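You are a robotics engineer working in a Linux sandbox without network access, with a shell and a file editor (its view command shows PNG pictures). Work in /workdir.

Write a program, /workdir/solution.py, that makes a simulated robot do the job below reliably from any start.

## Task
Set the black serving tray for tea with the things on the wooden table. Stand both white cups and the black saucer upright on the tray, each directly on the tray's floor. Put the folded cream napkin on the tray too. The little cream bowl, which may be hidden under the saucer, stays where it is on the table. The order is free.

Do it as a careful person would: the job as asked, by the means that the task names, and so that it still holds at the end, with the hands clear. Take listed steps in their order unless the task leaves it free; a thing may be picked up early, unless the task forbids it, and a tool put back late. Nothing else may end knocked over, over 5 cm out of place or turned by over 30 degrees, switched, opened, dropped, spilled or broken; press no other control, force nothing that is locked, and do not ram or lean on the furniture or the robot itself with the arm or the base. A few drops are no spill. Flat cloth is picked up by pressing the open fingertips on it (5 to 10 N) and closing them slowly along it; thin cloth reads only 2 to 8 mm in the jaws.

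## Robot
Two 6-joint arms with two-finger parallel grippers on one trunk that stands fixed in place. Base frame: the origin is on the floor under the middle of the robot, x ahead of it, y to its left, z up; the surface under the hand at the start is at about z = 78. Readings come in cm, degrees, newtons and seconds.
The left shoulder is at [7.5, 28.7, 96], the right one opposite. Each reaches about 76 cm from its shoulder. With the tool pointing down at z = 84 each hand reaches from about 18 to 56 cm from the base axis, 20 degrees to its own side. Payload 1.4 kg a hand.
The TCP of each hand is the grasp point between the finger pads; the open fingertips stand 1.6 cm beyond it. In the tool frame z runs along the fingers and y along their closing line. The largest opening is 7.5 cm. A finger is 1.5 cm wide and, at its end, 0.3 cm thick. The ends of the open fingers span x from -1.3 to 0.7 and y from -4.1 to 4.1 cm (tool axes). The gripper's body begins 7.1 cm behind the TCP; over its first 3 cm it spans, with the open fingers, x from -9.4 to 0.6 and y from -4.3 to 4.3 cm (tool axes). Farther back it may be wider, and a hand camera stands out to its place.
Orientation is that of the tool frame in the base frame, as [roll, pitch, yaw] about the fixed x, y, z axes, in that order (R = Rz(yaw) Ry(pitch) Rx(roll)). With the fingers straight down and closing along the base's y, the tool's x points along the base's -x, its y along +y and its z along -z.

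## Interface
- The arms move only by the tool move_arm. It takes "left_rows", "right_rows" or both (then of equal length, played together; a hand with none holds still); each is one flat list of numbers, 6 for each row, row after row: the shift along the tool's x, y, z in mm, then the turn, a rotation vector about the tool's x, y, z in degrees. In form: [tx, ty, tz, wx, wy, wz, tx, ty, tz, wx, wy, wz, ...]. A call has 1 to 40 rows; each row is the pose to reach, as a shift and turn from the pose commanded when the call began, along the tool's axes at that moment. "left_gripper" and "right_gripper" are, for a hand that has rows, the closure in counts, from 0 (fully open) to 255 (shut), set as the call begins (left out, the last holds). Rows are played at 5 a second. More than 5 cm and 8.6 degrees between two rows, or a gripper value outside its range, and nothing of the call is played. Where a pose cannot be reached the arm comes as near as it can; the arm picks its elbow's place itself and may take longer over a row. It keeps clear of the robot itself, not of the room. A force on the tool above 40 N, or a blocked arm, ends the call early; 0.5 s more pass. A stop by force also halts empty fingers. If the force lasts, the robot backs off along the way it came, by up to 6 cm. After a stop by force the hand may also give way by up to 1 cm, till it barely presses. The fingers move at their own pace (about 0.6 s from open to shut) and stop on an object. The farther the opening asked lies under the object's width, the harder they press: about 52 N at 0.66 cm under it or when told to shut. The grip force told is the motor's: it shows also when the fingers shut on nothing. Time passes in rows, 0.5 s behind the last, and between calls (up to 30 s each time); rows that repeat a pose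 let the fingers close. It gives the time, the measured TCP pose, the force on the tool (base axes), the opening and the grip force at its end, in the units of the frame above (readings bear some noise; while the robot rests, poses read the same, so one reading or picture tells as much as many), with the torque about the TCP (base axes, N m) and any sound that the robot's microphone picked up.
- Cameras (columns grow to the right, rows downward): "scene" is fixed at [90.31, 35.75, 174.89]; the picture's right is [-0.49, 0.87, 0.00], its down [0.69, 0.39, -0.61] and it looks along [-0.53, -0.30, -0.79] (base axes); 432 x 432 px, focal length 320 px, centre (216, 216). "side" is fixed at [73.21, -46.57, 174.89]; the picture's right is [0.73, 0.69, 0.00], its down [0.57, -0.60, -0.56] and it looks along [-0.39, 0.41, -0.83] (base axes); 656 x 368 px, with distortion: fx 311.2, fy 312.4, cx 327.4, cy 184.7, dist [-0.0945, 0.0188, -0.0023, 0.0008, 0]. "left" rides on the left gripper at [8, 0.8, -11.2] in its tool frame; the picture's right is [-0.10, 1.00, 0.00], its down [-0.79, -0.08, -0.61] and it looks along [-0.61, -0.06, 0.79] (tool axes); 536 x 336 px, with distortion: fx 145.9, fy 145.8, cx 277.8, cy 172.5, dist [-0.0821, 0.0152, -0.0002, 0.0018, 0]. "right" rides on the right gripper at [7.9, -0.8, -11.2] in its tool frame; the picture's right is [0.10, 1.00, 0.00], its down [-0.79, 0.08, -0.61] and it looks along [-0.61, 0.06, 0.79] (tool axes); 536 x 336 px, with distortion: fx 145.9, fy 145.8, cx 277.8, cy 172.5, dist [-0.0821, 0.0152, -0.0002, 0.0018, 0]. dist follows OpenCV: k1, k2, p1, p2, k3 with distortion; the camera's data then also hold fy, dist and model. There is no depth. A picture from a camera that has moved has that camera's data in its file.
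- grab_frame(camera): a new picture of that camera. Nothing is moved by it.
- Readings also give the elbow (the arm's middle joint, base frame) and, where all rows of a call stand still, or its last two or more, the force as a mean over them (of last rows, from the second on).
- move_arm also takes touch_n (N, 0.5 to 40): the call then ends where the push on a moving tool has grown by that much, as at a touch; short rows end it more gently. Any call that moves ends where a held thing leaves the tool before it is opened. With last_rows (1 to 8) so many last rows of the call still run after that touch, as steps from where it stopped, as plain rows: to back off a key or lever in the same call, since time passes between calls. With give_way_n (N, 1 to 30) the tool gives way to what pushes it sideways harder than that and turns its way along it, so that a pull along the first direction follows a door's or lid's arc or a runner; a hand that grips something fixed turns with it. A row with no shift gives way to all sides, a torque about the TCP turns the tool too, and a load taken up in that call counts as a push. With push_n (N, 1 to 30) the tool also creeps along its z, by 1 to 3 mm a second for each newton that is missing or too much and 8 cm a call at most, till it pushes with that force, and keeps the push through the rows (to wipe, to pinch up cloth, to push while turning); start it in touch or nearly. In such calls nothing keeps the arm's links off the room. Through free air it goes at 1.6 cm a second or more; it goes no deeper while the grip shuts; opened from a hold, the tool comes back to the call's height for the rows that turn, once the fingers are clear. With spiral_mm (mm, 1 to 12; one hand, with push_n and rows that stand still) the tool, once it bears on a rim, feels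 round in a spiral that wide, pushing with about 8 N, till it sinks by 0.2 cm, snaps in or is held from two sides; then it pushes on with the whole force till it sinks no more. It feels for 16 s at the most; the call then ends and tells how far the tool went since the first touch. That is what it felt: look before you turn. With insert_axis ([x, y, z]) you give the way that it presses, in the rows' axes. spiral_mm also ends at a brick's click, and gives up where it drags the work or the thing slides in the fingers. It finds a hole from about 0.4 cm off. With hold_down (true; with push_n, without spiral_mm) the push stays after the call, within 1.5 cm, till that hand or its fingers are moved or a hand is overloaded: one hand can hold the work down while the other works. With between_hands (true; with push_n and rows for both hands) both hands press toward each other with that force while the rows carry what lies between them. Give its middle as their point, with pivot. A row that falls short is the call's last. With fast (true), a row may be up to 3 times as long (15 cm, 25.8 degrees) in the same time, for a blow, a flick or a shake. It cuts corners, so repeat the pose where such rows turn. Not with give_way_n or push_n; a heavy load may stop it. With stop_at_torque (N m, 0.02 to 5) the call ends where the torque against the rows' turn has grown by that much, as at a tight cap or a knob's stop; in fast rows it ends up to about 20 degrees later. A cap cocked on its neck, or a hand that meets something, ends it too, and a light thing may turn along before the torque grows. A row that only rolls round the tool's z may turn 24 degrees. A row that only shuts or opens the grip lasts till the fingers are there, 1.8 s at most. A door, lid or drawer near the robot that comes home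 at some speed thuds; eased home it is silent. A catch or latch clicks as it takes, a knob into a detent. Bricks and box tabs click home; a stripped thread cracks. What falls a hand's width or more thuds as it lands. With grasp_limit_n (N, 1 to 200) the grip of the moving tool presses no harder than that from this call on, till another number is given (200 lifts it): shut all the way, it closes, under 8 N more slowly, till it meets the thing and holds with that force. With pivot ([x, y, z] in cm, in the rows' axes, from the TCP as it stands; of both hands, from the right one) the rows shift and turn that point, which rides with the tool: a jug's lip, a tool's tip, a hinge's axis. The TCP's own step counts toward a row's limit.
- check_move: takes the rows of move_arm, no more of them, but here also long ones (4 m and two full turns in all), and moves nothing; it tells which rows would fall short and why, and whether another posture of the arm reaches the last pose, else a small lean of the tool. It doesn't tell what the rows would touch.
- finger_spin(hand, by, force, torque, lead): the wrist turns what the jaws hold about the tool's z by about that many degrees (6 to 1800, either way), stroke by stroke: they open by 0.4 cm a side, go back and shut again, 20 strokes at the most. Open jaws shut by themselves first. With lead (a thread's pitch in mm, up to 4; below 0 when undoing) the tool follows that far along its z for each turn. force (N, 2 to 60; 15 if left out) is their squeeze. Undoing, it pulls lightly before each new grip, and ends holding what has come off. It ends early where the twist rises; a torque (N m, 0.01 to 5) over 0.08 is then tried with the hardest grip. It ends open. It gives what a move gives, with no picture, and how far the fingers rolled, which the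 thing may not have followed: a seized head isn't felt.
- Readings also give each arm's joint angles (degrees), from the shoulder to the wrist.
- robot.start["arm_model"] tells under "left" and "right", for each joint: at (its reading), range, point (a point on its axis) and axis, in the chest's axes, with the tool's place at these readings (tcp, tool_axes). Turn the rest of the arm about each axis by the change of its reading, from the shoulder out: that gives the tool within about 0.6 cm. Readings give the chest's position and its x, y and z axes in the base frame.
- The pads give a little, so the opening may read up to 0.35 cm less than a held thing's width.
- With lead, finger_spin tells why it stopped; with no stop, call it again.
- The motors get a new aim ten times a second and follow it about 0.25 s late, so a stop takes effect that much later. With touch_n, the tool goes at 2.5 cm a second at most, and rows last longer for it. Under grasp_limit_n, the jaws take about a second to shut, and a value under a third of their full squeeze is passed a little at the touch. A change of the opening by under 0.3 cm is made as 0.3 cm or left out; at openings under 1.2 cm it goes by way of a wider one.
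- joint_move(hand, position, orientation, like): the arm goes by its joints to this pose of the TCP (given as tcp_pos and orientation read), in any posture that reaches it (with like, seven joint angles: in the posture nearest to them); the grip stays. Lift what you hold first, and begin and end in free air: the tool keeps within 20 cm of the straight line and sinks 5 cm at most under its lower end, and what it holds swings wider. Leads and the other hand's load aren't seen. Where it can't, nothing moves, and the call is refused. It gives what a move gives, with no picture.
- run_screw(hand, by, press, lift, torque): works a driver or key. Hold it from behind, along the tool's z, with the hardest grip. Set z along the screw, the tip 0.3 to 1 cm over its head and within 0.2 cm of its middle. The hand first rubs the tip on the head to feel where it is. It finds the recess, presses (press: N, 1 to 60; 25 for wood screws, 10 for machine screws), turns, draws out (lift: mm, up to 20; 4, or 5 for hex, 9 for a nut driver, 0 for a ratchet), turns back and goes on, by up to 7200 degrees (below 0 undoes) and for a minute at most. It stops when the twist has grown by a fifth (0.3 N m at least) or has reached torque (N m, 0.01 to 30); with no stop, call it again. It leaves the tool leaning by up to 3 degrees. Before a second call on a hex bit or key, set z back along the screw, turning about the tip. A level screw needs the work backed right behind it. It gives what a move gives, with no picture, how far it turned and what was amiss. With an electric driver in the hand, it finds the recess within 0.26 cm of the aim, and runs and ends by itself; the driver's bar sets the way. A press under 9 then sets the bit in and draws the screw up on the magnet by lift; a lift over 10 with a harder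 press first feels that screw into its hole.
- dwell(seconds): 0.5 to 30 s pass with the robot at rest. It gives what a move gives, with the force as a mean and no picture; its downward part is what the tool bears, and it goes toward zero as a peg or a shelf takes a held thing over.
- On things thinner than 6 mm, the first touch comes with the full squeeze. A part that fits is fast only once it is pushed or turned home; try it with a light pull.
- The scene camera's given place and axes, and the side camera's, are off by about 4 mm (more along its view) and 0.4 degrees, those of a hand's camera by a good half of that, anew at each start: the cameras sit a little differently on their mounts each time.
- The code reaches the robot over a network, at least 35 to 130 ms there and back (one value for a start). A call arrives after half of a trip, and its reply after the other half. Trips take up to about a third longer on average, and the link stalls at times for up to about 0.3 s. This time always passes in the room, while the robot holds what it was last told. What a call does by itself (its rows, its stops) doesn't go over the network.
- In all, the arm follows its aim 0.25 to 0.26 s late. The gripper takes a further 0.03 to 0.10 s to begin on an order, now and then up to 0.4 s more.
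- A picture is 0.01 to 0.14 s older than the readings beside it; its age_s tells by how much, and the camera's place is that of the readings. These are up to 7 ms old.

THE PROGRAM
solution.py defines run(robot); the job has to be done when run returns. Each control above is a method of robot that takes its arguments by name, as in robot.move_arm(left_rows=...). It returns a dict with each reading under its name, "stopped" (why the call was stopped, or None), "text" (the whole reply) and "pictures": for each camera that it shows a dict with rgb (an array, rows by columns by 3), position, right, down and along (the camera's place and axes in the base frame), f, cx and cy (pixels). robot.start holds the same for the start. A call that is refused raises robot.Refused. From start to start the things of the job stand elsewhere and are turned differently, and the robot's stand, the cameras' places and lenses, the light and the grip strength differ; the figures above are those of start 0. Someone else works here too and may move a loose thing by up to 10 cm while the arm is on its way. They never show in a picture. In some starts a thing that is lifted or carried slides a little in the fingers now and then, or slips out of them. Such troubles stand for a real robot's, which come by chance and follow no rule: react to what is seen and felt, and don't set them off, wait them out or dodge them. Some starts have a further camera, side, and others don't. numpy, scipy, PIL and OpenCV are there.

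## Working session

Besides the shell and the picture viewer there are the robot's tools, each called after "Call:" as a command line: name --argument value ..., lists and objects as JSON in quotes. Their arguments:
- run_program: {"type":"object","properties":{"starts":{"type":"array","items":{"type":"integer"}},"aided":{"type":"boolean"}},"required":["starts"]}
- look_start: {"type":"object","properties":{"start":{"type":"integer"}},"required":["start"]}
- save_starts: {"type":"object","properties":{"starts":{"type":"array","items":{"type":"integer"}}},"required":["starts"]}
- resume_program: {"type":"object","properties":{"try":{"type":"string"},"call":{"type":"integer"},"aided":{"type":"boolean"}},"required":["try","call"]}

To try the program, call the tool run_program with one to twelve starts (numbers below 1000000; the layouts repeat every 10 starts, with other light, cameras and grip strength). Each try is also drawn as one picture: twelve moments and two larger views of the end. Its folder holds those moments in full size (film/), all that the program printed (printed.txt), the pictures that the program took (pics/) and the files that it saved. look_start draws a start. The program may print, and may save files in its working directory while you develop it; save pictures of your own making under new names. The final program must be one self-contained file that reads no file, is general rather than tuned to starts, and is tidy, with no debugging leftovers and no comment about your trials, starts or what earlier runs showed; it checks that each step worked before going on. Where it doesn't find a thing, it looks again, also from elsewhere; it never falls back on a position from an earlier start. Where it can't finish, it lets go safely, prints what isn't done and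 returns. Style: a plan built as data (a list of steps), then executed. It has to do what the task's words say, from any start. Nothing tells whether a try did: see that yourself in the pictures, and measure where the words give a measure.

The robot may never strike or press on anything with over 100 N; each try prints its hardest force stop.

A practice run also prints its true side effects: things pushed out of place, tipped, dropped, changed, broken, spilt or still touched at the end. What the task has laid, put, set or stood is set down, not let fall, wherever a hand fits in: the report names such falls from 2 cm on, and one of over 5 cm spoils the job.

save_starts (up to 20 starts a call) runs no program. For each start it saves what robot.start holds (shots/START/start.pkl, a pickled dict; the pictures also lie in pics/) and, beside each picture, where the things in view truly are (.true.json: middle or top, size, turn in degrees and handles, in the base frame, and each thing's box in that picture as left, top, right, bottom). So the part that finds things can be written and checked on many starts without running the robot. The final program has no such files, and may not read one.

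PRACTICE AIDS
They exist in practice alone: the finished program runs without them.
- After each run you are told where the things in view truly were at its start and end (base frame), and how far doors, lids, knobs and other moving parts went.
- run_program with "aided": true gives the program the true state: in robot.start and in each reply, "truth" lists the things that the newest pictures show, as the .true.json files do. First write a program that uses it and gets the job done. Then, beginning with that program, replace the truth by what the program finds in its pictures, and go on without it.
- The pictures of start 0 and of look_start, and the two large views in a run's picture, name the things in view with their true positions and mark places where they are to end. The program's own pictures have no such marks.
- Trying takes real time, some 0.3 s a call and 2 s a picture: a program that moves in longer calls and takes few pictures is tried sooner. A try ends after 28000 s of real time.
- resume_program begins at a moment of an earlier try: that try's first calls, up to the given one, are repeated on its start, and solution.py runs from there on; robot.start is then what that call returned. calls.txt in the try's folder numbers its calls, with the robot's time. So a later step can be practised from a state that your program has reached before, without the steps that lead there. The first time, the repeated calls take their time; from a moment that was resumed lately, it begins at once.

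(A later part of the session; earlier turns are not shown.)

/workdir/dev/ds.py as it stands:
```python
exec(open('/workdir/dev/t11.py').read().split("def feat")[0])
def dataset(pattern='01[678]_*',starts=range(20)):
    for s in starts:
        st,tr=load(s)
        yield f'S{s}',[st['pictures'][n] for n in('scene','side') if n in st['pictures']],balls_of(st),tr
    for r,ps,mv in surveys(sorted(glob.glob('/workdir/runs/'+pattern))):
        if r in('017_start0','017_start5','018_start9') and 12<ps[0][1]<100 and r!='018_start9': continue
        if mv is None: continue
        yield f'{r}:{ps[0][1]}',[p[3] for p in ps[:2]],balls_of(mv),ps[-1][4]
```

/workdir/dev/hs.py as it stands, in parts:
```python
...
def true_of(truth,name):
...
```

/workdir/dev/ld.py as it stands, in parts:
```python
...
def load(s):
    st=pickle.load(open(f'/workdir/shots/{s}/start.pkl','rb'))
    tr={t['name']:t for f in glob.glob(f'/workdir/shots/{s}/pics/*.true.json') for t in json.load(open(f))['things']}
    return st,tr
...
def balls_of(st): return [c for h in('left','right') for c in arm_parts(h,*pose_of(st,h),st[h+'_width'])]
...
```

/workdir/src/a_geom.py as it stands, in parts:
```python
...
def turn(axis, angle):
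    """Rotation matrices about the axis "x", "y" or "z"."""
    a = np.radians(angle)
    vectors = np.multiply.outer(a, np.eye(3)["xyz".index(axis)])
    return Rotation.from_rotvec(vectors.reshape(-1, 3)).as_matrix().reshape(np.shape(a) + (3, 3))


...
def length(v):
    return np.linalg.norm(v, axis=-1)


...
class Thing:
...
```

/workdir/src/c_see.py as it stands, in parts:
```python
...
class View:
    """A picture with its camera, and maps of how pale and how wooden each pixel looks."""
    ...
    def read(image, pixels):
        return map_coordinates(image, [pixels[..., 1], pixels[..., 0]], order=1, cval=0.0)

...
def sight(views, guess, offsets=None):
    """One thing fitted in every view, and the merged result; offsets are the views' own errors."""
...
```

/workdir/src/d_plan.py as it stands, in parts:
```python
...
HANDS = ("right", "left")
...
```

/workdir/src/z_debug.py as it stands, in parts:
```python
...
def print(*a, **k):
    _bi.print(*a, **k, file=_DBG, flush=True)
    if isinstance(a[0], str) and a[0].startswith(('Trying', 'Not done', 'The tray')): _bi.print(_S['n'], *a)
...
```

Call:
run_program --starts '[50,51,52,53,54,55,56,58]' --aided true

```text
start 50: the program ran to its end; ended at 140 s after 60 calls; force stops 0; side effects: none; picture: runs/031_start50/film.png
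truly, at the start (base frame, cm): saucer middle [53.0, -30.0, 82.1], turned -90.0 degrees; tray top [44.5, 11.0, 78.3], turned -11.0 degrees; small cup middle [42.1, 47.3, 81.1], turned 54.0 degrees; large cup middle [32.7, -29.5, 81.4], turned 135.0 degrees; napkin middle [72.9, -23.9, 78.2], its own corners [[71.5, -12.8, 78.1], [72.8, -13.4, 78.4], [71.4, -13.3, 78.2], [73.6, -12.9, 78.2]], 27% lying open; serving tray middle [44.5, 11.0, 79.2], turned -11.0 degrees; tasting bowl middle [53.0, -30.0, 79.5], turned -90.0 degrees
truly, at the end (base frame, cm): saucer middle [53.0, -30.0, 82.1], turned -90.0 degrees; tray top [44.4, 10.8, 78.3], turned -11.0 degrees; small cup middle [35.9, 20.6, 81.4], turned -1.0 degrees; large cup middle [33.3, 8.4, 81.7], turned 13.0 degrees; napkin middle [72.9, -23.9, 78.2], its own corners [[71.5, -12.8, 78.1], [72.8, -13.4, 78.4], [71.4, -13.3, 78.2], [73.6, -12.9, 78.2]], 27% lying open; teaspoon middle [21.5, 71.5, 86.7], turned -4.0 degrees; teaspoon middle [22.0, 76.2, 86.7], turned 3.0 degrees; tasting bowl middle [53.0, -30.0, 79.5], turned -90.0 degrees
15 Trying to stand the first cup on the tray: LET GO at depth -0.1.
60 The tray is set.

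start 51: the program ran to its end; ended at 147 s after 57 calls; force stops 0; side effects: none; picture: runs/031_start51/film.png
truly, at the start (base frame, cm): saucer middle [48.0, -40.0, 82.1], turned -90.0 degrees; tray top [37.9, -3.9, 78.3], turned -88.0 degrees; small cup middle [44.5, 30.2, 81.1], turned 136.0 degrees; large cup middle [28.0, -46.1, 81.4], turned 123.0 degrees; napkin middle [67.9, -33.9, 78.2], its own corners [[66.5, -22.7, 78.1], [67.8, -23.4, 78.4], [66.4, -23.3, 78.2], [68.6, -22.9, 78.2]], 27% lying open; serving tray middle [37.9, -3.9, 79.2], turned -88.0 degrees; tasting bowl middle [48.0, -40.0, 79.5], turned -90.0 degrees
truly, at the end (base frame, cm): saucer middle [48.0, -40.0, 82.1], turned -90.0 degrees; tray top [37.9, -3.9, 78.3], turned -88.0 degrees; small cup middle [39.8, 7.5, 81.4], turned 107.0 degrees; large cup middle [29.0, -15.1, 81.7], turned 123.0 degrees; napkin middle [67.9, -33.9, 78.2], its own corners [[66.5, -22.7, 78.1], [67.8, -23.4, 78.4], [66.4, -23.3, 78.2], [68.6, -22.9, 78.2]], 27% lying open; teaspoon middle [16.5, 61.5, 86.7], turned -4.0 degrees; teaspoon middle [17.0, 66.2, 86.7], turned 3.0 degrees; sugar bowl lid middle [49.5, 63.5, 93.6], turned -90.0 degrees; sugar bowl middle [49.5, 63.5, 89.2], turned -90.0 degrees; tea box middle [17.0, 79.0, 125.9], turned -1.0 degrees
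16 Trying to stand the first cup on the tray: LET GO at depth -2.5.
51 Trying to stand the second cup on the tray: the left arm stopped: stopped in row 8 (left hand): the held thing left the tool; the commanded pose is now the measured one.
57 The tray is set.

start 52: the program ran to its end; ended at 168 s after 69 calls; force stops 0; side effects: none; picture: runs/031_start52/film.png
truly, at the start (base frame, cm): saucer middle [48.0, -40.0, 82.1], turned -90.0 degrees; tray top [47.1, -0.5, 78.3], turned 14.0 degrees; small cup middle [48.3, 26.9, 81.1], turned 13.0 degrees; large cup middle [32.7, -42.9, 81.4], turned 74.0 degrees; napkin middle [67.9, -33.9, 78.2], its own corners [[66.5, -22.8, 78.1], [67.8, -23.4, 78.4], [66.4, -23.3, 78.2], [68.6, -22.9, 78.2]], 27% lying open; serving tray middle [47.1, -0.5, 79.2], turned 14.0 degrees; tasting bowl middle [48.0, -40.0, 79.5], turned -90.0 degrees
truly, at the end (base frame, cm): saucer middle [48.0, -40.0, 82.1], turned -90.0 degrees; tray top [47.1, -0.4, 78.3], turned 14.0 degrees; small cup middle [56.8, 10.9, 81.4], turned 45.0 degrees; large cup middle [39.4, -8.7, 81.7], turned 124.0 degrees; napkin middle [67.9, -33.9, 78.2], its own corners [[66.5, -22.8, 78.1], [67.8, -23.4, 78.4], [66.4, -23.3, 78.2], [68.6, -22.9, 78.2]], 27% lying open; teaspoon middle [16.5, 61.5, 86.7], turned -4.0 degrees; teaspoon middle [17.0, 66.2, 86.7], turned 3.0 degrees; sugar bowl lid middle [49.5, 63.5, 93.6], turned -90.0 degrees; sugar bowl middle [49.5, 63.5, 89.2], turned -90.0 degrees
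8 Trying to stand the first cup on the tray: the hand does not see the cup where it was.
22 Trying to stand the first cup on the tray: LET GO at depth -1.9.
69 The tray is set.

start 53: the program ran to its end; ended at 115 s after 50 calls; force stops 0; side effects: none; picture: runs/031_start53/film.png
truly, at the start (base frame, cm): saucer middle [53.0, -40.0, 82.1], turned -90.0 degrees; tray top [50.5, -3.7, 78.3], turned 1.0 degrees; small cup middle [43.0, 26.1, 81.1], turned -143.0 degrees; large cup middle [28.3, -32.3, 81.4], turned 7.0 degrees; napkin middle [72.9, -33.9, 78.2], its own corners [[71.5, -22.8, 78.1], [72.8, -23.4, 78.4], [71.4, -23.3, 78.2], [73.6, -22.9, 78.2]], 27% lying open; serving tray middle [50.5, -3.7, 79.2], turned 1.0 degrees; tasting bowl middle [53.0, -40.0, 79.5], turned -90.0 degrees
truly, at the end (base frame, cm): saucer middle [53.0, -40.0, 82.1], turned -90.0 degrees; tray top [50.6, -2.9, 78.3], turned 2.0 degrees; small cup middle [56.4, 9.2, 81.6], turned 70.0 degrees; large cup middle [51.5, -10.9, 81.7], turned 10.0 degrees; napkin middle [72.9, -33.9, 78.2], its own corners [[71.5, -22.8, 78.1], [72.8, -23.4, 78.4], [71.4, -23.3, 78.2], [73.6, -22.9, 78.2]], 27% lying open; teaspoon middle [21.5, 61.5, 86.7], turned -4.0 degrees; teaspoon middle [22.0, 66.2, 86.7], turned 3.0 degrees; tasting bowl middle [53.0, -40.0, 79.5], turned -90.0 degrees; sugar bowl lid middle [54.5, 63.5, 93.6], turned -90.0 degrees; sugar bowl middle [54.5, 63.5, 89.2], turned -90.0 degrees; tea box middle [22.0, 79.0, 125.9], turned -1.0 degrees
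7 Trying to stand the first cup on the tray: the hand does not see the cup where it was.
22 Trying to stand the first cup on the tray: LET GO at depth 1.6.
50 The tray is set.

start 54: the program ran to its end; ended at 83 s after 39 calls; force stops 0; side effects: large cup was let fall 3 cm into its place; picture: runs/031_start54/film.png
truly, at the start (base frame, cm): saucer middle [53.0, -35.0, 82.1], turned -90.0 degrees; tray top [40.4, 6.2, 78.3], turned 175.0 degrees; small cup middle [58.3, 33.3, 81.1], turned -147.0 degrees; large cup middle [32.7, -26.4, 81.4], turned -37.0 degrees; napkin middle [72.9, -28.9, 78.2], its own corners [[71.5, -17.8, 78.1], [72.8, -18.4, 78.4], [71.4, -18.3, 78.2], [73.6, -17.9, 78.2]], 27% lying open; serving tray middle [40.4, 6.2, 79.2], turned 175.0 degrees; tasting bowl middle [53.0, -35.0, 79.5], turned -90.0 degrees
truly, at the end (base frame, cm): saucer middle [53.0, -35.0, 82.1], turned -90.0 degrees; tray top [40.4, 6.0, 78.3], turned 175.0 degrees; small cup middle [54.1, 11.5, 81.4], turned -110.0 degrees; large cup middle [36.1, -4.9, 81.7], turned -36.0 degrees; napkin middle [72.9, -28.9, 78.2], its own corners [[71.5, -17.8, 78.1], [72.8, -18.4, 78.4], [71.4, -18.3, 78.2], [73.6, -17.9, 78.2]], 27% lying open; teaspoon middle [21.5, 66.5, 86.7], turned -4.0 degrees; teaspoon middle [22.0, 71.2, 86.7], turned 3.0 degrees; tasting bowl middle [53.0, -35.0, 79.5], turned -90.0 degrees; sugar bowl lid middle [54.5, 68.5, 93.6], turned -90.0 degrees; sugar bowl middle [54.5, 68.5, 89.2], turned -90.0 degrees
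14 Trying to stand the first cup on the tray: LET GO at depth 0.1.
39 The tray is set.

start 55: the program ran to its end; ended at 265 s after 112 calls; force stops 0; side effects: none; picture: runs/031_start55/film.png
truly, at the start (base frame, cm): saucer middle [53.0, -40.0, 82.1], turned -90.0 degrees; tray top [52.8, -5.1, 78.3], turned -174.0 degrees; small cup middle [52.3, 26.6, 81.1], turned 104.0 degrees; large cup middle [33.0, -31.4, 81.4], turned -108.0 degrees; napkin middle [72.9, -33.9, 78.2], its own corners [[71.5, -22.8, 78.1], [72.8, -23.4, 78.4], [71.4, -23.3, 78.2], [73.6, -22.9, 78.2]], 27% lying open; serving tray middle [52.8, -5.1, 79.2], turned -174.0 degrees; tasting bowl middle [53.0, -40.0, 79.5], turned -90.0 degrees
truly, at the end (base frame, cm): saucer middle [53.0, -40.0, 82.1], turned -90.0 degrees; tray top [52.8, -5.1, 78.3], turned -174.0 degrees; small cup middle [65.1, -10.5, 81.4], turned 91.0 degrees; large cup middle [53.8, -14.1, 81.7], turned -128.0 degrees; napkin middle [72.9, -33.9, 78.2], its own corners [[71.5, -22.8, 78.1], [72.8, -23.4, 78.4], [71.4, -23.3, 78.2], [73.6, -22.9, 78.2]], 27% lying open; teaspoon middle [21.5, 61.5, 86.7], turned -4.0 degrees; teaspoon middle [22.0, 66.2, 86.7], turned 3.0 degrees; tasting bowl middle [53.0, -40.0, 79.5], turned -90.0 degrees; sugar bowl lid middle [54.5, 63.5, 93.6], turned -90.0 degrees; sugar bowl middle [54.5, 63.5, 89.2], turned -90.0 degrees
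7 Trying to stand the first cup on the tray: the hand does not see the cup where it was.
22 Trying to stand the first cup on the tray: LET GO at depth -2.6.
112 The tray is set.

start 56: the program ran to its end; ended at 147 s after 62 calls; force stops 0; side effects: none; picture: runs/031_start56/film.png
truly, at the start (base frame, cm): saucer middle [53.0, -35.0, 82.1], turned -90.0 degrees; tray top [56.3, 3.6, 78.3], turned 176.0 degrees; small cup middle [38.8, 31.5, 81.1], turned -83.0 degrees; large cup middle [32.9, -28.6, 81.4], turned 158.0 degrees; napkin middle [72.9, -28.9, 78.2], its own corners [[71.5, -17.8, 78.1], [72.8, -18.4, 78.4], [71.4, -18.3, 78.2], [73.6, -17.9, 78.2]], 27% lying open; serving tray middle [56.3, 3.6, 79.2], turned 176.0 degrees; tasting bowl middle [53.0, -35.0, 79.5], turned -90.0 degrees
truly, at the end (base frame, cm): saucer middle [53.0, -35.0, 82.1], turned -90.0 degrees; tray top [56.3, 3.4, 78.3], turned 176.0 degrees; small cup middle [45.2, 10.7, 81.4], turned -98.0 degrees; large cup middle [48.6, -2.0, 81.7], turned 166.0 degrees; napkin middle [72.9, -28.9, 78.2], its own corners [[71.5, -17.8, 78.1], [72.8, -18.4, 78.4], [71.4, -18.3, 78.2], [73.6, -17.9, 78.2]], 27% lying open; teaspoon middle [21.5, 66.5, 86.7], turned -4.0 degrees; teaspoon middle [22.0, 71.2, 86.7], turned 3.0 degrees; tasting bowl middle [53.0, -35.0, 79.5], turned -90.0 degrees
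14 Trying to stand the first cup on the tray: LET GO at depth -0.1.
40 Trying to stand the second cup on the tray: the hand does not see the cup where it was.
62 The tray is set.

start 58: the program ran to its end; ended at 125 s after 58 calls; force stops 0; side effects: none; picture: runs/031_start58/film.png
truly, at the start (base frame, cm): saucer middle [53.0, -40.0, 82.1], turned -90.0 degrees; tray top [58.2, -3.8, 78.3], turned -9.0 degrees; small cup middle [43.3, 36.6, 81.1], turned -170.0 degrees; large cup middle [36.5, -38.0, 81.4], turned 60.0 degrees; napkin middle [72.9, -33.9, 78.2], its own corners [[71.5, -22.8, 78.1], [72.8, -23.4, 78.4], [71.4, -23.3, 78.2], [73.6, -22.9, 78.2]], 27% lying open; serving tray middle [58.2, -3.8, 79.2], turned -9.0 degrees; tasting bowl middle [53.0, -40.0, 79.5], turned -90.0 degrees
truly, at the end (base frame, cm): saucer middle [53.0, -40.0, 82.1], turned -90.0 degrees; tray top [58.2, -3.6, 78.3], turned -9.0 degrees; small cup middle [49.3, 5.1, 81.4], turned 110.0 degrees; large cup middle [67.2, -12.1, 81.7], turned 37.0 degrees; napkin middle [72.9, -33.9, 78.2], its own corners [[71.5, -22.8, 78.1], [72.8, -23.4, 78.4], [71.4, -23.3, 78.2], [73.6, -22.9, 78.2]], 27% lying open; teaspoon middle [21.5, 61.5, 86.7], turned -4.0 degrees; teaspoon middle [22.0, 66.2, 86.7], turned 3.0 degrees; tasting bowl middle [53.0, -40.0, 79.5], turned -90.0 degrees; sugar bowl lid middle [54.5, 63.5, 93.6], turned -90.0 degrees; sugar bowl middle [54.5, 63.5, 89.2], turned -90.0 degrees; tea box middle [22.0, 79.0, 125.9], turned -1.0 degrees
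15 Trying to stand the first cup on the tray: LET GO at depth 1.6.
58 The tray is set.
```

```bash
cd /workdir; for s in 50 52 53 55; do echo == $s; grep -A200 "LET GO" runs/031_start$s/dbg.txt | grep -v "swing<travel\|rise\|PLUMB\|ARRANGE" | sed -e 's/| saucer.*| bowl[^|]*//' | cut -c1-230 | head -${N:-42}; done
```

```text
== 50
Trying to stand the first cup on the tray: LET GO at depth -0.1.
16 r grip<let_go t42 [39.1 -3.  88.6] el65 Fz 0.3 w 2.41 
20 | SCENE | tray[44.8 10.8 78. ] e[ 0.3 -0.2 -0. ] y0 | cup[40.9 46.5 78. ] e[-0.4  0.2  0. ] y1 | cup[35.8  1.6 78.3] e[-0.7  0.1  0. ] y-1
    TRANSFER left tilt 9 [-0.3 -4.3  5.1] 0.0 324.0
    22 DISH [41.8 46.8 77.2] e[ 0.5  0.6 -0.8] y1 [ 2.  -0.1] q0.63 s0.93
23 l move<pick_dish t60 [41.4 42.  87.1] el97 Fz 1.3 w 4.4 
    24 DISH [41.5 46.6 77.4] e[ 0.2  0.4 -0.6] y1 [2.6 2.1] q0.58 s0.88
25 l move<pick_dish t63 [41.2 42.2 82.3] el100 Fz 1.0 w 4.4 
26 l grip<pick_dish t66 [41.2 42.5 82.4] el100 Fz 2.5 w 0.84  [small cup [42.  46.2 78.  38.   3. ]]
    CARRY top 4.5
27 l move<bring_dish t68 [41.1 42.2 85.9] el96 Fz -4.3 w 0.81  [small cup [42.2 45.5 80.9 35.   6. ]]
28 l bring_dish<set_dish t72 [31.9 17.9 86.5] el118 Fz -1.5 w 0.81  [small cup [34.9 20.7 81.6  0.   5. ]]
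    HELD [ 0.3 -0.3  0. ] true e[-0.2  0.5  0.4] y0
    PLACE [34.6 21.2 78.3]
31 l move<release_dish t74 [31.8 17.9 84.6] el121 Fz 0.4 w 0.81  [small cup [34.9 20.7 79.8 -1.   5. ]]
32 l touch_down<release_dish t76 [31.9 17.9 83. ] el122 Fz 3.4 w 0.81  [small cup [34.9 20.7 78.3 -1.   5. ]]
33 l grip<release_dish t79 [32.  17.8 83. ] el122 Fz 2.9 w 2.41  [small cup [34.6 20.8 78.3 -1.   0. ]]
34 l move<release_dish t81 [32.3 17.7 88. ] el116 Fz -1.7 w 2.41 
38 | SCENE | tray[45.4 10.6 78. ] e[ 0.9 -0.4  0. ] y-0 | cup[35.5  2.4 78.7] e[-1.   0.9  0.4] y-6 LEANS [ 9.9 -9.9] | cup[34.  21.1 78.3] e[-0.6  0.3  0. ] y1
    TRANSFER right tilt 21 [-0.3  4.3  5. ] 96.0 24.0
    41 DISH [36.2 -0.  79.2] e[-0.3 -1.5  0.9] y-6 [-1.5  2.6] q0.62 s1.00
42 r move<pick_dish t108 [32.4 -0.5 89. ] el97 Fz -0.5 w 4.4 
    43 DISH [36.3  0.  79.1] e[-0.3 -1.4  0.8] y-6 [-2.1  2.6] q0.59 s0.90
44 r move<pick_dish t110 [32.3 -0.6 84.3] el103 Fz 1.5 w 4.4 
45 r grip<pick_dish t113 [32.6 -0.3 84.3] el103 Fz 1.6 w 0.53  [large cup [36.5  1.3 78.5 83.   4. ]]
46 r move<pick_dish t115 [32.2 -0.8 86.8] el100 Fz -2.1 w 0.45  [large cup [35.9  0.5 79.6 82.   3. ]]
    CARRY top 4.5
47 r move<bring_dish t117 [31.9 -1.  87.1] el101 Fz -2.1 w 0.48  [large cup [35.5  0.4 80.  83.   3. ]]
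48 r move<bring_dish t118 [32.  -0.9 87.8] el101 Fz -3.8 w 0.48  [large cup [35.6  0.5 80.8 83.   3. ]]
49 r bring_dish<set_dish t122 [31.3 10.6 87.3] el70 Fz -3.6 w 0.39  [large cup [32.7  7.9 79.2 11.   7. ]]
    HELD [1.4 0.1 0. ] true e[ 0.6 -1.1  3. ] y-11
    PLACE [31.6  6.3 78.3]
52 r move<release_dish t124 [30.4 10.4 86.4] el77 Fz 0.7 w 0.39  [large cup [32.1  7.7 78.5 11.   7. ]]
53 r move<release_dish t125 [30.2 10.4 86.2] el76 Fz 4.8 w 0.39 
54 r touch_down<release_dish t128 [30.2 10.4 86.2] el76 Fz 4.0 w 0.39 
55 r grip<release_dish t130 [29.2 10.1 85.1] el77 Fz 1.4 w 2.41  [large cup [32.   8.1 78.3 13.   0. ]]
56 r move<release_dish t132 [28.9 10.  89.8] el69 Fz -1.5 w 2.41 
60 | SCENE | tray[44.6 10.6 78. ] e[ 0.2 -0.2  0. ] y1 | cup[31.3  8.3 78.3] e[-0.7  0.2  0. ] y2 | cup[34.1 20.8 78.3] e[-0.5  0.2  0. ] y1
The tray is set.
== 52
Trying to stand the first cup on the tray: LET GO at depth -1.9.
23 r touch_down<let_go t62 [ 45.  -18.7  88.2] el76 Fz 5.9 w 0.48 
24 r grip<let_go t64 [ 44.9 -18.7  88.2] el76 Fz 0.6 w 2.36  [large cup [ 41.1 -18.4  80.5 101.   11. ]]
28 | SCENE | tray[46.8 -0.1 78. ] e[-0.3  0.3  0. ] y0 | cup[46.7 27.1 78. ] e[-0.3  0.5  0. ] y2 | cup[ 41.3 -17.4  79.7] e[-0.8  3.7  0.3] y4 LEANS [  9.  -44.7]
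    TRANSFER left tilt 21 [-0.3 -4.3  5. ] 264.0 300.0
31 l move<travel t92 [42.3 27.7 90.8] el99 Fz 1.5 w 4.4 
    32 DISH [47.8 26.1 77.8] e[ 0.8 -0.5 -0.2] y2 [-0.2 -3.1] q0.69 s0.96
33 l move<pick_dish t93 [43.  26.9 87.6] el106 Fz 2.6 w 4.4 
    34 DISH [47.7 26.2 78. ] e[ 0.7 -0.4 -0. ] y2 [ 1.  -3.8] q0.66 s0.92
35 l move<pick_dish t96 [43.5 26.8 82.9] el112 Fz 2.2 w 4.4 
36 l grip<pick_dish t99 [43.4 26.8 82.7] el112 Fz 2.6 w 0.59  [small cup [47.  26.4 78.   9.   2. ]]
    CARRY top 4.5
37 l move<bring_dish t101 [43.  26.9 86. ] el108 Fz -4.0 w 0.59  [small cup [46.5 26.4 81.1  9.   1. ]]
38 l move<bring_dish t102 [43.6 26.9 86.8] el108 Fz -2.0 w 0.59  [small cup [47.2 26.4 82.   9.   2. ]]
39 l bring_dish<set_dish t105 [50.5  8.3 86.8] el71 Fz -2.6 w 0.59  [small cup [53.9 10.7 82.  44.   4. ]]
    HELD [-0.5  0.9  0. ] true e[ 0.4 -0.5  0.1] y-44
    PLACE [55.4  9.4 78.3]
42 l move<release_dish t107 [51.6  7.8 85. ] el69 Fz -2.3 w 0.59  [small cup [55.  10.2 80.1 45.   4. ]]
43 l touch_down<release_dish t110 [52.3  7.4 83.2] el71 Fz 2.0 w 0.59  [small cup [55.7  9.8 78.4 45.   4. ]]
44 l grip<release_dish t112 [52.6  7.4 83.1] el71 Fz 1.9 w 2.4  [small cup [55.8  9.9 78.3 45.   0. ]]
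45 l move<release_dish t114 [52.4  7.6 87.7] el61 Fz -0.9 w 2.4 
50 | SCENE | tray[46.9 -0.1 78. ] e[-0.2  0.3  0. ] y1 | cup[ 41.2 -17.4  79.7] e[-0.9  3.6  0.3] y4 LEANS [  9.  -44.7] | cup[55.6 10.5 78.3] e[-0.3  0.6  0. ] y0
    TRANSFER right tilt 21 [-0.3 -4.3  5. ] 276.0 300.0
    52 DISH [ 41.1 -17.9  81.4] e[-1.   3.1  1.9] y4 [47.2 10.9] q0.64 s0.90
53 r move<pick_dish t137 [ 38.3 -25.5  88.4] el105 Fz 1.3 w 4.37 
    54 DISH [ 41.2 -18.2  81.2] e[-0.9  2.8  1.8] y4 [47.5 10.4] q0.63 s0.89
55 r move<pick_dish t140 [ 37.9 -22.1  84.4] el113 Fz 0.5 w 4.37 
56 r grip<pick_dish t144 [ 37.9 -22.2  84.3] el114 Fz 0.2 w 0.61  [large cup [ 41.8 -21.   79.5  98.   45. ]]
57 r move<pick_dish t145 [ 37.9 -22.3  86.6] el111 Fz -4.1 w 0.61  [large cup [ 41.7 -21.2  81.8  97.   45. ]]
    CARRY top 4.5
58 r move<bring_dish t148 [ 37.4 -22.3  87.9] el114 Fz -3.6 w 0.61  [large cup [ 41.6 -22.5  82.5 100.    2. ]]
59 r bring_dish<set_dish t150 [ 36.1 -11.   87.1] el106 Fz -2.3 w 0.61  [large cup [ 40.1  -9.7  81.5 123.    4. ]]
    HELD [-0.   0.4  0. ] true e[-0.2  0.6  0.6] y-123
    PLACE [39.9 -9.4 78.3]
62 r move<release_dish t152 [ 35.9 -11.3  85. ] el110 Fz -1.0 w 0.61  [large cup [ 39.9  -9.8  79.5 124.    4. ]]
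63 r touch_down<release_dish t155 [ 36.  -11.2  83.7] el112 Fz 4.4 w 0.61  [large cup [ 40.   -9.7  78.3 124.    4. ]]
64 r grip<release_dish t158 [ 36.  -11.2  83.8] el112 Fz -0.1 w 2.41  [large cup [ 40.2  -9.8  78.3 124.    0. ]]
65 r move<release_dish t160 [ 36.6 -11.   88.9] el106 Fz -1.5 w 2.41 
69 | SCENE | tray[46.8  0.1 78. ] e[-0.3  0.5  0. ] y0 | cup[39.8 -9.1 78.3] e[-0.4  0.7  0. ] y1 | cup[55.6 10.5 78.3] e[-0.3  0.6  0. ] y0
The tray is set.
== 53
Trying to stand the first cup on the tray: LET GO at depth 1.6.
23 l grip<let_go t52 [57.4  3.5 87.9] el64 Fz -0.9 w 2.4 
27 | SCENE | tray[51.1 -2.7 78. ] e[0.5 0.2 0. ] y1 | cup[56.3  8.2 78.3] e[ 0.3  0.1 -0.1] y0 | cup[ 27.  -32.2  78. ] e[0.  0.3 0. ] y3
    TRANSFER left tilt 48 [-0.2 -4.3  4.9] 276.0 276.0
30 l move<travel t78 [ 22.6 -32.1  90. ] el46 Fz 0.6 w 4.39 
    31 DISH [ 26.3 -34.   80.5] e[-0.6 -1.5  2.5] y3 [-3.5 -0.3] q0.59 s0.96
32 l move<pick_dish t79 [ 22.2 -33.5  90.4] el49 Fz -2.3 w 4.39 
    33 DISH [ 26.2 -34.1  80.5] e[-0.8 -1.6  2.5] y3 [-3.6  0.1] q0.59 s1.00
34 l move<pick_dish t82 [ 21.9 -34.2  84.8] el55 Fz 1.7 w 4.39 
35 l move<pick_dish t83 [ 21.9 -34.1  84.3] el56 Fz 0.8 w 4.39  left hand out of reach, approached as far as the arm can: row 1 (row 1: the arm would meet the robot's body; s
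36 l grip<pick_dish t86 [ 22.2 -34.3  84.6] el56 Fz 2.1 w 1.13  [large cup [ 26.5 -32.3  78.   11.    1. ]]
    CARRY top 4.5
37 l move<bring_dish t88 [ 21.7 -33.4  86.5] el48 Fz -3.6 w 1.13  [large cup [ 25.8 -31.3  79.8  10.    4. ]]
38 l move<bring_dish t89 [ 22.1 -34.3  88.2] el46 Fz -4.4 w 1.13  [large cup [ 26.1 -32.3  81.3  10.    2. ]]
39 l bring_dish<set_dish t93 [ 45.2 -11.2  88.1] el82 Fz -3.5 w 1.13  [large cup [48.7 -9.8 82.  11.   4. ]]
    HELD [-0.8  1.3  0. ] true e[ 0.8 -1.2 -0.6] y-11
    PLACE [ 50.6 -12.4  78.3]
42 l move<release_dish t95 [ 46.2 -12.1  87.3] el78 Fz -1.6 w 1.13  [large cup [ 49.8 -10.5  81.5  10.    3. ]]
43 l touch_down<release_dish t98 [ 46.7 -12.5  84.4] el80 Fz 0.2 w 1.13  [large cup [ 50.3 -10.9  78.5  10.    3. ]]
44 l grip<release_dish t100 [ 47.  -12.8  84.7] el80 Fz 0.1 w 2.42  [large cup [ 50.2 -11.1  78.3  10.    0. ]]
45 l move<release_dish t102 [ 47.2 -12.8  90.2] el72 Fz -2.1 w 2.42 
50 | SCENE | tray[51.1 -2.8 78. ] e[0.5 0.1 0. ] y1 | cup[56.3  8.1 78.3] e[ 0.4  0.2 -0.1] y0 | cup[ 50.3 -10.8  78.3] e[0.1 0.3 0. ] y0
The tray is set.
== 55
Trying to stand the first cup on the tray: LET GO at depth -2.6.
23 l touch_down<let_go t56 [56.3  7.2 87.3] el90 Fz 4.6 w 0.32  [small cup [59.2 10.3 80.3 61.   4. ]]
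24 l grip<let_go t57 [55.9  7.3 86.5] el90 Fz 2.1 w 2.43  [small cup [59.1 10.7 80.2 61.   3. ]]
29 | SCENE | tray[52.4 -5.6 78. ] e[-0.4 -0.5  0. ] y0 | cup[ 32.6 -30.6  78. ] e[-0.9 -0.5  0. ] y3 | cup[57.4 11.6 78. ] e[-1.5  1.2 -2.3] y-1
    TRANSFER right tilt 30 [-0.3 -4.3  5. ] 84.0 60.0
32 r move<travel t87 [ 36.7 -31.2  90.7] el104 Fz 0.9 w 4.41 
    33 DISH [ 33.  -30.3  79.3] e[-0.4 -0.2  1.3] y3 [0.6 1.8] q0.63 s0.97
34 r move<pick_dish t88 [ 37.5 -31.2  89.2] el103 Fz -0.8 w 4.41 
    35 DISH [ 33.1 -30.3  79.3] e[-0.3 -0.2  1.3] y3 [0.7 2.3] q0.60 s0.93
36 r move<pick_dish t91 [ 37.5 -30.9  83.5] el109 Fz 1.5 w 4.41 
37 r grip<pick_dish t95 [ 37.4 -30.9  83.3] el109 Fz 1.0 w 0.57  [large cup [  33.3  -30.4   78.  -104.     1. ]]
    CARRY top 4.5
38 r move<bring_dish t96 [ 37.7 -31.   87.1] el105 Fz -4.0 w 0.57  [large cup [  33.6  -30.5   81.5 -104.     1. ]]
39 r bring_dish<set_dish t100 [ 56.2 -15.8  87.2] el49 Fz -2.8 w 0.57  [large cup [  52.7  -13.4   82.  -128.     1. ]]
    HELD [-1.1 -0.3  0. ] true e[-0.1 -0.  -0.1] y128
    PLACE [ 54.2 -13.1  78.3]
42 r move<release_dish t102 [ 57.9 -15.7  85.6] el42 Fz -2.7 w 0.57  [large cup [  54.3  -13.1   80.3 -128.     1. ]]
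43 r touch_down<release_dish t105 [ 58.1 -15.7  83.6] el47 Fz 2.5 w 0.57  [large cup [  54.6  -13.1   78.3 -128.     2. ]]
44 r grip<release_dish t107 [ 58.2 -15.6  83.3] el48 Fz 1.1 w 2.38  [large cup [  54.6  -13.    78.3 -128.     0. ]]
45 r move<release_dish t109 [ 58.1 -15.6  88.5] el31 Fz -0.5 w 2.38 
49 | SCENE | tray[52.3 -5.6 78. ] e[-0.5 -0.5 -0. ] y0 | cup[57.4 11.6 78. ] e[-1.5  1.2 -2.3] y-1 | cup[ 53.8 -13.5  78.3] e[-0.8 -0.5  0. ] y3
    TRANSFER left tilt 30 [-0.3 -4.3  5. ] 264.0 252.0
52 l move<travel t136 [53.1 12.3 90.5] el54 Fz 0.8 w 4.43 
    53 DISH [59.3 10.2 79.8] e[ 0.3 -0.2 -0.5] y-1 [ 0.2 -1.3] q0.65 s0.94
54 l move<pick_dish t138 [55.1 10.7 90.2] el48 Fz -0.7 w 4.43 
    55 DISH [59.2 10.3 79.9] e[ 0.2 -0.1 -0.4] y-1 [ 0.3 -0.4] q0.67 s0.96
56 l move<pick_dish t140 [54.6 10.9 83.6] el57 Fz 1.9 w 4.43 
57 l grip<pick_dish t144 [55.  11.  83.7] el58 Fz 1.7 w 0.87  [small cup [58.4 10.8 80.2 51.   5. ]]
    CARRY top 4.5
58 l move<bring_dish t146 [54.4 11.3 87.5] el45 Fz -3.7 w 0.76  [small cup [57.7 10.6 83.3 49.   9. ]]
59 l move<bring_dish t148 [54.8 11.1 87.7] el49 Fz -1.9 w 0.76  [small cup [58.  10.4 83.5 49.   9. ]]
60 l bring_dish<set_dish t150 [46.3  4.1 87.8] el74 Fz -2.8 w 0.76  [small cup [49.3  2.6 83.8 37.   9. ]]
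    HELD [-2.6  0.9  0. ] true e[ 0.9 -0.1 -1.7] y-37
    PLACE [52.8  1.6 78.3]
63 l move<release_dish t152 [49.1  3.4 86.5] el63 Fz -3.5 w 0.76  [small cup [52.1  1.9 82.5 37.   9. ]]
64 l move<release_dish t153 [49.1  3.5 86.3] el63 Fz -0.7 w 0.76 
65 l touch_down<release_dish t156 [49.1  3.4 83. ] el66 Fz 0.0 w 0.67  [small cup [52.2  2.  78.8 39.   7. ]]
66 l grip<release_dish t158 [48.8  3.6 83. ] el66 Fz -0.3 w 2.38  [small cup [51.7  1.6 78.3 40.   0. ]]
67 l move<release_dish t161 [49.5  3.3 88.3] el63 Fz -2.7 w 2.38 
72 | SCENE | tray[52.5 -5.6 78. ] e[-0.3 -0.5  0. ] y0 | cup[51.5  1.6 78.3] e[-0.2 -0.2  0. ] y1 | cup[ 53.9 -13.4  78.3] e[-0.7 -0.4  0. ] y3
    TRANSFER right tilt 48 [-0.2 -4.3  4.9] 12.0 36.0
    74 DISH [51.8  2.  77.7] e[ 0.2  0.3 -0.6] y1 [0.2 1.3] q0.58 s1.00
```

```bash
cd /workdir; grep -A200 "^72 | SCENE" runs/031_start55/dbg.txt | grep -v "swing<travel\|rise\|PLUMB" | sed -e 's/| saucer.*| bowl[^|]*//' | cut -c1-200 | head -50; grep -B3 -A3 "LET GO" runs/031_start53/dbg.txt | cut -c1-200; python3 - <<'EOF'
import pickle,sys
for s in (50,51,52,53,54,55,56,58):
    L=pickle.load(open(f'/workdir/runs/031_start{s}/log.pkl','rb'))
    tr=[l for l in L if l[0]=='pic'][-1][4]
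    print(s,[(n,tr[n]['tilt'],tr[n]['centre'][2]) for n in ('small cup','large cup')])
EOF
```

```text
72 | SCENE | tray[52.5 -5.6 78. ] e[-0.3 -0.5  0. ] y0 | cup[51.5  1.6 78.3] e[-0.2 -0.2  0. ] y1 | cup[ 53.9 -13.4  78.3] e[-0.7 -0.4  0. ] y3
    ARRANGE saucer[60.4 -4.6] napkin[42.1 -6.6]y276 gap -0.8
    ARRANGE cup[ 64.9 -11.5] saucer[57.4 -0. ] napkin[42.5 -6.7]y276 gap 1.5
    ARRANGE cup[ 52.2 -14.2] saucer[61.9 -5.8] napkin[41.7 -6.8]y276 gap 0.9
    ARRANGE saucer[60.4 -4.6] napkin[42.1 -6.6]y276 gap -0.8
    ARRANGE cup[ 64.9 -11.5] saucer[57.4 -0. ] napkin[42.5 -6.7]y276 gap 1.5
    ARRANGE cup[ 52.2 -14.2] saucer[61.9 -5.8] napkin[41.7 -6.8]y276 gap 0.9
    ARRANGE cup[ 64.9 -11.5] saucer[57.4 -0. ] napkin[42.5 -6.7]y276 gap 1.5
    TRANSFER right tilt 48 [-0.2 -4.3  4.9] 12.0 36.0
    74 DISH [51.8  2.  77.7] e[ 0.2  0.3 -0.6] y1 [0.2 1.3] q0.58 s1.00
75 r move<pick_dish t190 [52.6 -2.3 87.3] el94 Fz 1.4 w 4.37 
    76 DISH [52.1  2.  77.7] e[ 0.5  0.2 -0.6] y1 [0.8 1.4] q0.48 s1.00
77 r move<pick_dish t192 [52.9 -2.3 82.9] el97 Fz 1.1 w 4.37 
78 r grip<pick_dish t196 [53.  -2.2 82.9] el97 Fz 1.5 w 0.82 
    CARRY top 6.0
79 r move<bring_dish t197 [52.2 -2.8 84.9] el95 Fz -4.5 w 0.8  [small cup [50.9  0.9 79.8 41.   4. ]]
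80 r move<bring_dish t198 [52.9 -2.4 86.3] el94 Fz -4.7 w 0.8  [small cup [51.6  1.4 81.3 41.   3. ]]
81 r bring_dish<set_dish t201 [ 67.4 -15.1  89. ] el43 Fz -2.4 w 0.8  [small cup [ 64.9 -11.9  83.9  64.    4. ]]
    HELD [-3.3 -0.5  0. ] true e[0.1 0.4 0.5] y-64
    PLACE [ 68.2 -11.   78.3]
84 r move<release_dish t204 [ 69.9 -14.7  85.8] el19 Fz -0.3 w 0.8  [small cup [ 67.4 -11.5  80.6  65.    4. ]]
85 r move<release_dish t205 [ 69.9 -14.7  85.8] el19 Fz 0.6 w 0.8  right hand out of reach, approached as far as the arm can: row 1 (row 1: the arm is stretched; short by 1.1 cm
86 r touch_down<release_dish t208 [ 70.2 -14.3  83.5] el29 Fz 2.5 w 0.8  [small cup [ 67.7 -11.   78.4  66.    5. ]]
87 r grip<release_dish t211 [ 70.1 -14.2  83.5] el29 Fz 0.5 w 2.39  [small cup [ 67.9 -11.1  78.3  66.    0. ]]
88 r move<release_dish t213 [ 69.1 -14.5  87.9] el22 Fz -0.9 w 2.39 
92 | SCENE | tray[52.5 -5.6 78. ] e[-0.3 -0.5  0. ] y0 | cup[ 67.6 -11.3  78.3] e[-0.2 -0.1 -0. ] y-1 | cup[ 53.7 -13.5  78.3] e[-0.9 -0.5 -0. ] y3
    ARRANGE saucer[57.4 -0.1] napkin[42.4 -6.7]y276 cup[ 64.8 -11.7] gap 1.6
    ARRANGE cup[ 64.8 -11.7] saucer[57.3 -0.1] napkin[42.4 -6.7]y276 gap 1.6
    TRANSFER right tilt 48 [-0.2 -4.3  4.9] 24.0 36.0
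    94 DISH [ 67.6 -10.6  77.8] e[-0.2  0.6 -0.5] y-1 [1.1 1.7] q0.63 s1.00
95 r move<pick_dish t235 [ 69.5 -14.6  87.6] el35 Fz -0.1 w 4.39 
    96 DISH [ 67.8 -10.6  77.9] e[-0.   0.6 -0.4] y-1 [1.4 1.3] q0.53 s1.00
97 r move<pick_dish t238 [ 69.3 -14.7  82.7] el46 Fz 1.9 w 4.39 
98 r grip<pick_dish t241 [ 69.3 -14.4  82.3] el46 Fz 0.9 w 0.97  [small cup [ 67.2 -11.1  78.2  80.    1. ]]
    CARRY top 5.0
99 r move<bring_dish t244 [ 68.5 -14.9  85.4] el40 Fz -3.9 w 0.93  [small cup [ 66.4 -11.7  81.   79.    3. ]]
100 r move<bring_dish t244 [ 69.5 -14.6  87.8] el40 Fz -3.1 w 0.93  [small cup [ 67.4 -11.4  83.3  79.    4. ]]
101 r bring_dish<set_dish t246 [ 67.  -15.5  85.7] el49 Fz -1.5 w 0.93  [small cup [ 64.3 -12.5  81.2  91.    3. ]]
    HELD [-0.3 -0.8  0. ] true e[0.4 0.6 0.4] y-91
    PLACE [ 65.  -10.9  78.3]
104 r move<release_dish t248 [ 67.  -14.9  84.9] el51 Fz -2.2 w 0.91  [small cup [ 64.4 -12.3  80.4  91.    3. ]]
105 r move<release_dish t248 [ 66.8 -14.6  84.3] el53 Fz -1.1 w 0.91  [small cup [ 64.2 -11.9  79.8  91.    3. ]]
106 r touch_down<release_dish t252 [ 67.4 -14.5  82.7] el55 Fz 2.1 w 0.91  [small cup [ 64.9 -11.7  78.4  91.    5. ]]
107 r grip<release_dish t254 [ 67.5 -14.4  82.7] el55 Fz 1.2 w 2.41  [small cup [ 65.1 -11.8  78.3  91.    0. ]]
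108 r move<release_dish t256 [ 67.7 -14.3  86.7] el44 Fz -2.9 w 2.41 
112 | SCENE | tray[52.5 -5.6 78. ] e[-0.3 -0.5  0. ] y0 | cup[ 64.9 -12.   78.3] e[-0.2 -0.2  0. ] y-1 | cup[ 53.8 -13.4  78.3] e[-0.8 -0.3  0. ] y3
    ARRANGE saucer[58.  -0.1] napkin[42.5 -6.7]y276 gap 1.8
The tray is set.
20 l bring_dish<set_dish t48 [56.5  4.4 86.7] el66 Fz -2.2 w 0.84  [small cup [ 56.4   8.7  81.8 157.    1. ]]
21 l bring_dish<set_dish t49 [57.2  3.8 87.8] el64 Fz -0.1 w 1.44  [small cup [ 56.7   7.1  78.4 163.   12. ]]
22 l grip<bring_dish t50 [57.4  3.5 87.9] el64 Fz 0.3 w 0.0  [small cup [55.9  8.  78.4 70.   3. ]] [serving tray [50.6 -2.9 78.   2.   0. ]]
Trying to stand the first cup on the tray: LET GO at depth 1.6.
23 l grip<let_go t52 [57.4  3.5 87.9] el64 Fz -0.9 w 2.4 
24 l move<rise t53 [57.2  3.6 91.9] el57 Fz -1.9 w 2.4 
25 l swing<travel t60 [19.2 46.1 98.3] el114 Fz 1.9 w 2.4 
50 [('small cup', 0, 81.4), ('large cup', 0, 81.7)]
51 [('small cup', 0, 81.4), ('large cup', 0, 81.7)]
52 [('small cup', 0, 81.4), ('large cup', 0, 81.7)]
53 [('small cup', 3, 81.6), ('large cup', 0, 81.7)]
54 [('small cup', 0, 81.4), ('large cup', 0, 81.7)]
55 [('small cup', 0, 81.4), ('large cup', 0, 81.7)]
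56 [('small cup', 0, 81.4), ('large cup', 0, 81.7)]
58 [('small cup', 0, 81.4), ('large cup', 0, 81.7)]
```

```bash
cd /workdir/dev; cat t11.py | head -60; grep -h HELD /workdir/runs/0{19,20,21,22,23,30,31}_*/dbg.txt | python3 -c "
import sys,re,numpy as np
E=[]
for l in sys.stdin:
    a=re.findall(r'\[([^\]]*)\]',l)
    if len(a)<2: continue
    h=np.array(a[0].split(),float); t=np.array(a[1].split(),float); E.append(np.r_[h[:2]+t[:2],t,' y' in l])
E=np.array(E); n=np.hypot(*E[:,:2].T); raw=np.hypot(*E[:,2:4].T)
for k in (0,1):
    m=E[:,-1]==k; print(k,m.sum(),np.percentile(n[m],[50,75,90,95,100]).round(1),np.percentile(raw[m],[50,75,90,95,100]).round(1))
print(E[n>1.4].round(1))"
```

```text
exec(open('/workdir/dev/hs.py').read())
def surveys(runs):
    for r in runs:
        L=pickle.load(open(f'{r}/log.pkl','rb')); cur=[]; mv=None
        for e in L+[('move',0,None)]:
            if e[0]=='pic' and e[2] in('scene','side') and 'survey' in e[5]: cur.append(e)
            elif e[0]=='move':
                if cur: yield r.split('/')[-1],cur,mv
                cur=[]; mv=e[2]
def feat(view,points,normals,mode):
    pix=view.project(points); tang=normals[:,::-1]*(1,-1)
    rd=view.read
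    seen=np.minimum(rd(view.open,pix+2*normals),rd(view.open,pix-2*normals))>.99
    L=view.fine
    def bump(d):
        a,b,c=rd(L,pix-d),rd(L,pix),rd(L,pix+d)
        return np.hypot(a-c,a+c-2*b)
    e=level_off(bump(1.2*normals))-level_off(bump(1.2*tang))
    ch=level_off(rd(view.blue,pix-2.5*normals)-rd(view.blue,pix+2.5*normals))
    return seen*(mode[0]*e+mode[1]*ch),seen
if __name__=='__main__':
  res={}
  for r,ps,mv in surveys(sorted(glob.glob('/workdir/runs/01[67]_*'))):
    tr=ps[-1][4]; t=true_of(tr,'serving tray'); s=true_of(tr,'saucer')
    if r[-1] in '05' and ps[0][1]>12 and ps[0][1]<100: continue
    tray=Thing('tray',t[0],t[1]); on=box_depth(tray.to_own(s[0]),TRAY_FLOOR)>0
    views=[View(p[3],balls_of(mv)) for p in ps]
    for v in views:
        soft=cv2.GaussianBlur(v.rgb.astype(np.float32),(0,0),0.5); v.fine=np.log(soft.mean(2)+10)/0.15
        soft=cv2.GaussianBlur(v.rgb.astype(np.float32),(0,0),1.0); v.blue=(soft[...,0]+2*soft[...,2]-3*soft[...,1])/(soft.sum(2)+20)/0.06
        for n in('large cup','small cup'): v.cover(SHAPES['cup']*1.1+true_of(tr,n)[0])
    feet=tray.to_base(grid(np.arange(-13,13,.4),np.arange(-9.6,9.7,.4),[.3]))
    line=f'{r} {ps[0][1]:3d} on={int(on)} '
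    for mode in((1,0),(0,1),(.6,.4)):
        for use in([0],[0,1]):
            tot=w=0
            for v in [views[i] for i in use if i<len(views)]:
                off=fit_outline(v,tray).thing.foot-tray.foot
                p,n=v.silhouette(SHAPES['saucer']+tray.foot,72)
                val,seen=feat(v,p-tray.foot+(feet+off)[:,None],n,mode); tot=tot+val.sum(1); w=w+seen.sum(1)
            sc=tot/np.maximum(w,50*len(use)); i=sc.argmax()
            line+=' | %.2f %4.1f'%(sc[i],length(feet[i]-s[0]) if on else -1)
    print(line)
0 27 [0.6 1.  1.3 1.3 1.9] [0.8 1.  1.3 1.4 2. ]
1 62 [0.6 1.  1.4 2.  3.2] [0.7 0.9 1.3 1.4 2. ]
[[ 3.  -0.6  0.8 -0.   2.3  1. ]
 [ 1.7 -0.5  0.3  1.4  1.4  1. ]
 [ 1.4  0.  -0.2  0.7  0.4  1. ]
 [ 1.4 -1.5  0.  -0.8  3.3  1. ]
 [ 0.   1.9 -0.3 -0.  -0.   0. ]
 [ 2.  -1.   0.6 -1.1  3.   1. ]
 [-1.7  0.8  0.9 -0.1 -1.7  1. ]
 [-3.2 -0.1  0.1  0.4  0.5  1. ]]grep: /workdir/runs/019_*/dbg.txt: No such file or directory
```

```bash
cd /workdir/dev; cat hs.py | head -50; cat > t38.py <<'EOF'
# held_error regression
exec(open('/workdir/dev/ds.py').read())
import re
def cases(pats):
    for r in sorted(sum([glob.glob('/workdir/runs/'+p) for p in pats],[])):
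        if not os.path.exists(f'{r}/log.pkl'): continue
        L=pickle.load(open(f'{r}/log.pkl','rb')); cur=[]; mv=None; sv=None
        for e in L:
            if e[0]=='move': mv=e[2]; cur=[]; svc=[]
            elif e[0]=='pic' and e[2] in('scene','side'):
                cur.append(e)
                if 'survey' in e[5]: sv=(list(cur),mv)
            elif e[0]=='hover' and cur and sv: yield r.split('/')[-1],e,list(cur),mv,sv
def prep(c):
    r,e,cur,mv,sv=c; kind,foot,head,offset=e[2:6]; tr=cur[-1][4]
    hand=min(HANDS,key=lambda h:length(np.array(mv[h+'_tcp_pos'])-foot))
    held=np.array(mv[hand+'_tcp_pos'])-turn('z',head)@offset
    sviews=[View(p[3],balls_of(sv[1])) for p in sv[0][:2]]
    t=true_of(sv[0][-1][4],'serving tray'); tray=sight(sviews,Thing('tray',t[0],t[1]))
    names=['saucer'] if kind=='saucer' else ['small cup','large cup']
    true=min([true_of(tr,n)[0] for n in names],key=lambda p:length(p-held))
    return dict(name=f'{r}:{e[1]}',kind=kind,held=held,true=true,pics=[p[3] for p in cur],balls=balls_of(mv),trayfits=[f.thing.foot-t[0] for f in tray.fits],trayoff=tray.thing.foot-t[0],tr=tr)
if __name__=='__main__':
    import multiprocessing as mp
    with mp.Pool(2) as p: D=p.map(prep,list(cases(['02[0123]_*','03*'])),1)
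    pickle.dump(D,open('/workdir/dev/held.pkl','wb')); print(len(D))
EOF
export OMP_NUM_THREADS=1 OPENBLAS_NUM_THREADS=1; time python3 t38.py
```

```text
exec(open('/workdir/dev/ld.py').read())
def true_of(truth,name):
    t=truth.get(name)
    if not t or 'centre' not in t: return None
    if name=='napkin': return np.r_[np.mean(t['corners'],0)[:2],78],0,0
    p=np.array(t['centre'],float)
    if 'cup' in name: p=p-1.35*heading(t['yaw'])
    if t['tilt']==0: p[2]=t['foot_top_z'][0]
    else: p[2]-=t['size'][2]/2
    return p,t['yaw'],t['tilt']
def cases(runs,kind):
    out=[]
    for r in runs:
        L=pickle.load(open(f'{r}/log.pkl','rb')); pic=None; mv={}
        for e in L:
            if e[0]=='move': mv=e[2]
            if e[0]=='pic': pic=e
            if e[0]=='dish' and e[2]==kind:
                h=pic[2]
                tcp,fr=pose_of(mv,h)
                names=['saucer'] if kind=='saucer' else ['large cup','small cup']
                ts=[t for t in (true_of(pic[4],n) for n in names) if t]
                t=min(ts,key=lambda t:length(t[0]-e[3]))
                out.append(dict(run=r.split('/')[-1],n=e[1],pic=pic[3],hand=h,tcp=tcp,frame=fr,width=mv[h+'_width'],guess=e[3],found=e[4],true=t[0],yaw=t[1],tilt=t[2],truth=pic[4]))
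    return out
def view_of(c): return View(c['pic'],arm_parts(c['hand'],c['tcp'],c['frame'],c['width'])[-5:-1])
def draw(v,things,scale=2,gamma=0.6,text=''):
    im=(255*(v.rgb/255.)**gamma).astype(np.uint8)
    im=cv2.resize(im,None,fx=scale,fy=scale,interpolation=cv2.INTER_CUBIC)
    for cloud,col in things:
        p=(v.project(v.silhouette(cloud,60)[0])+.5)*scale-.5
        for q in p: cv2.circle(im,(int(round(q[0])),int(round(q[1]))),1,col,-1)
    cv2.putText(im,text,(5,20),0,.6,(255,255,0),2)
    return im
def save(ims,n,f):
    while len(ims)%n: ims.append(ims[0]*0)
    cv2.imwrite(f,np.vstack([np.hstack(ims[i:i+n]) for i in range(0,len(ims),n)])[...,::-1])Traceback (most recent call last):
  File "/workdir/dev/t38.py", line 25, in <module>
    with mp.Pool(2) as p: D=p.map(prep,list(cases(['02[0123]_*','03*'])),1)
                                       ~~~~^^^^^^^^^^^^^^^^^^^^^^^^^^^^^
  File "/workdir/dev/t38.py", line 6, in cases
    if not os.path.exists(f'{r}/log.pkl'): continue
           ^^
NameError: name 'os' is not defined. Did you forget to import 'os'?

real	0m0.501s
user	0m0.383s
sys	0m0.082s
```

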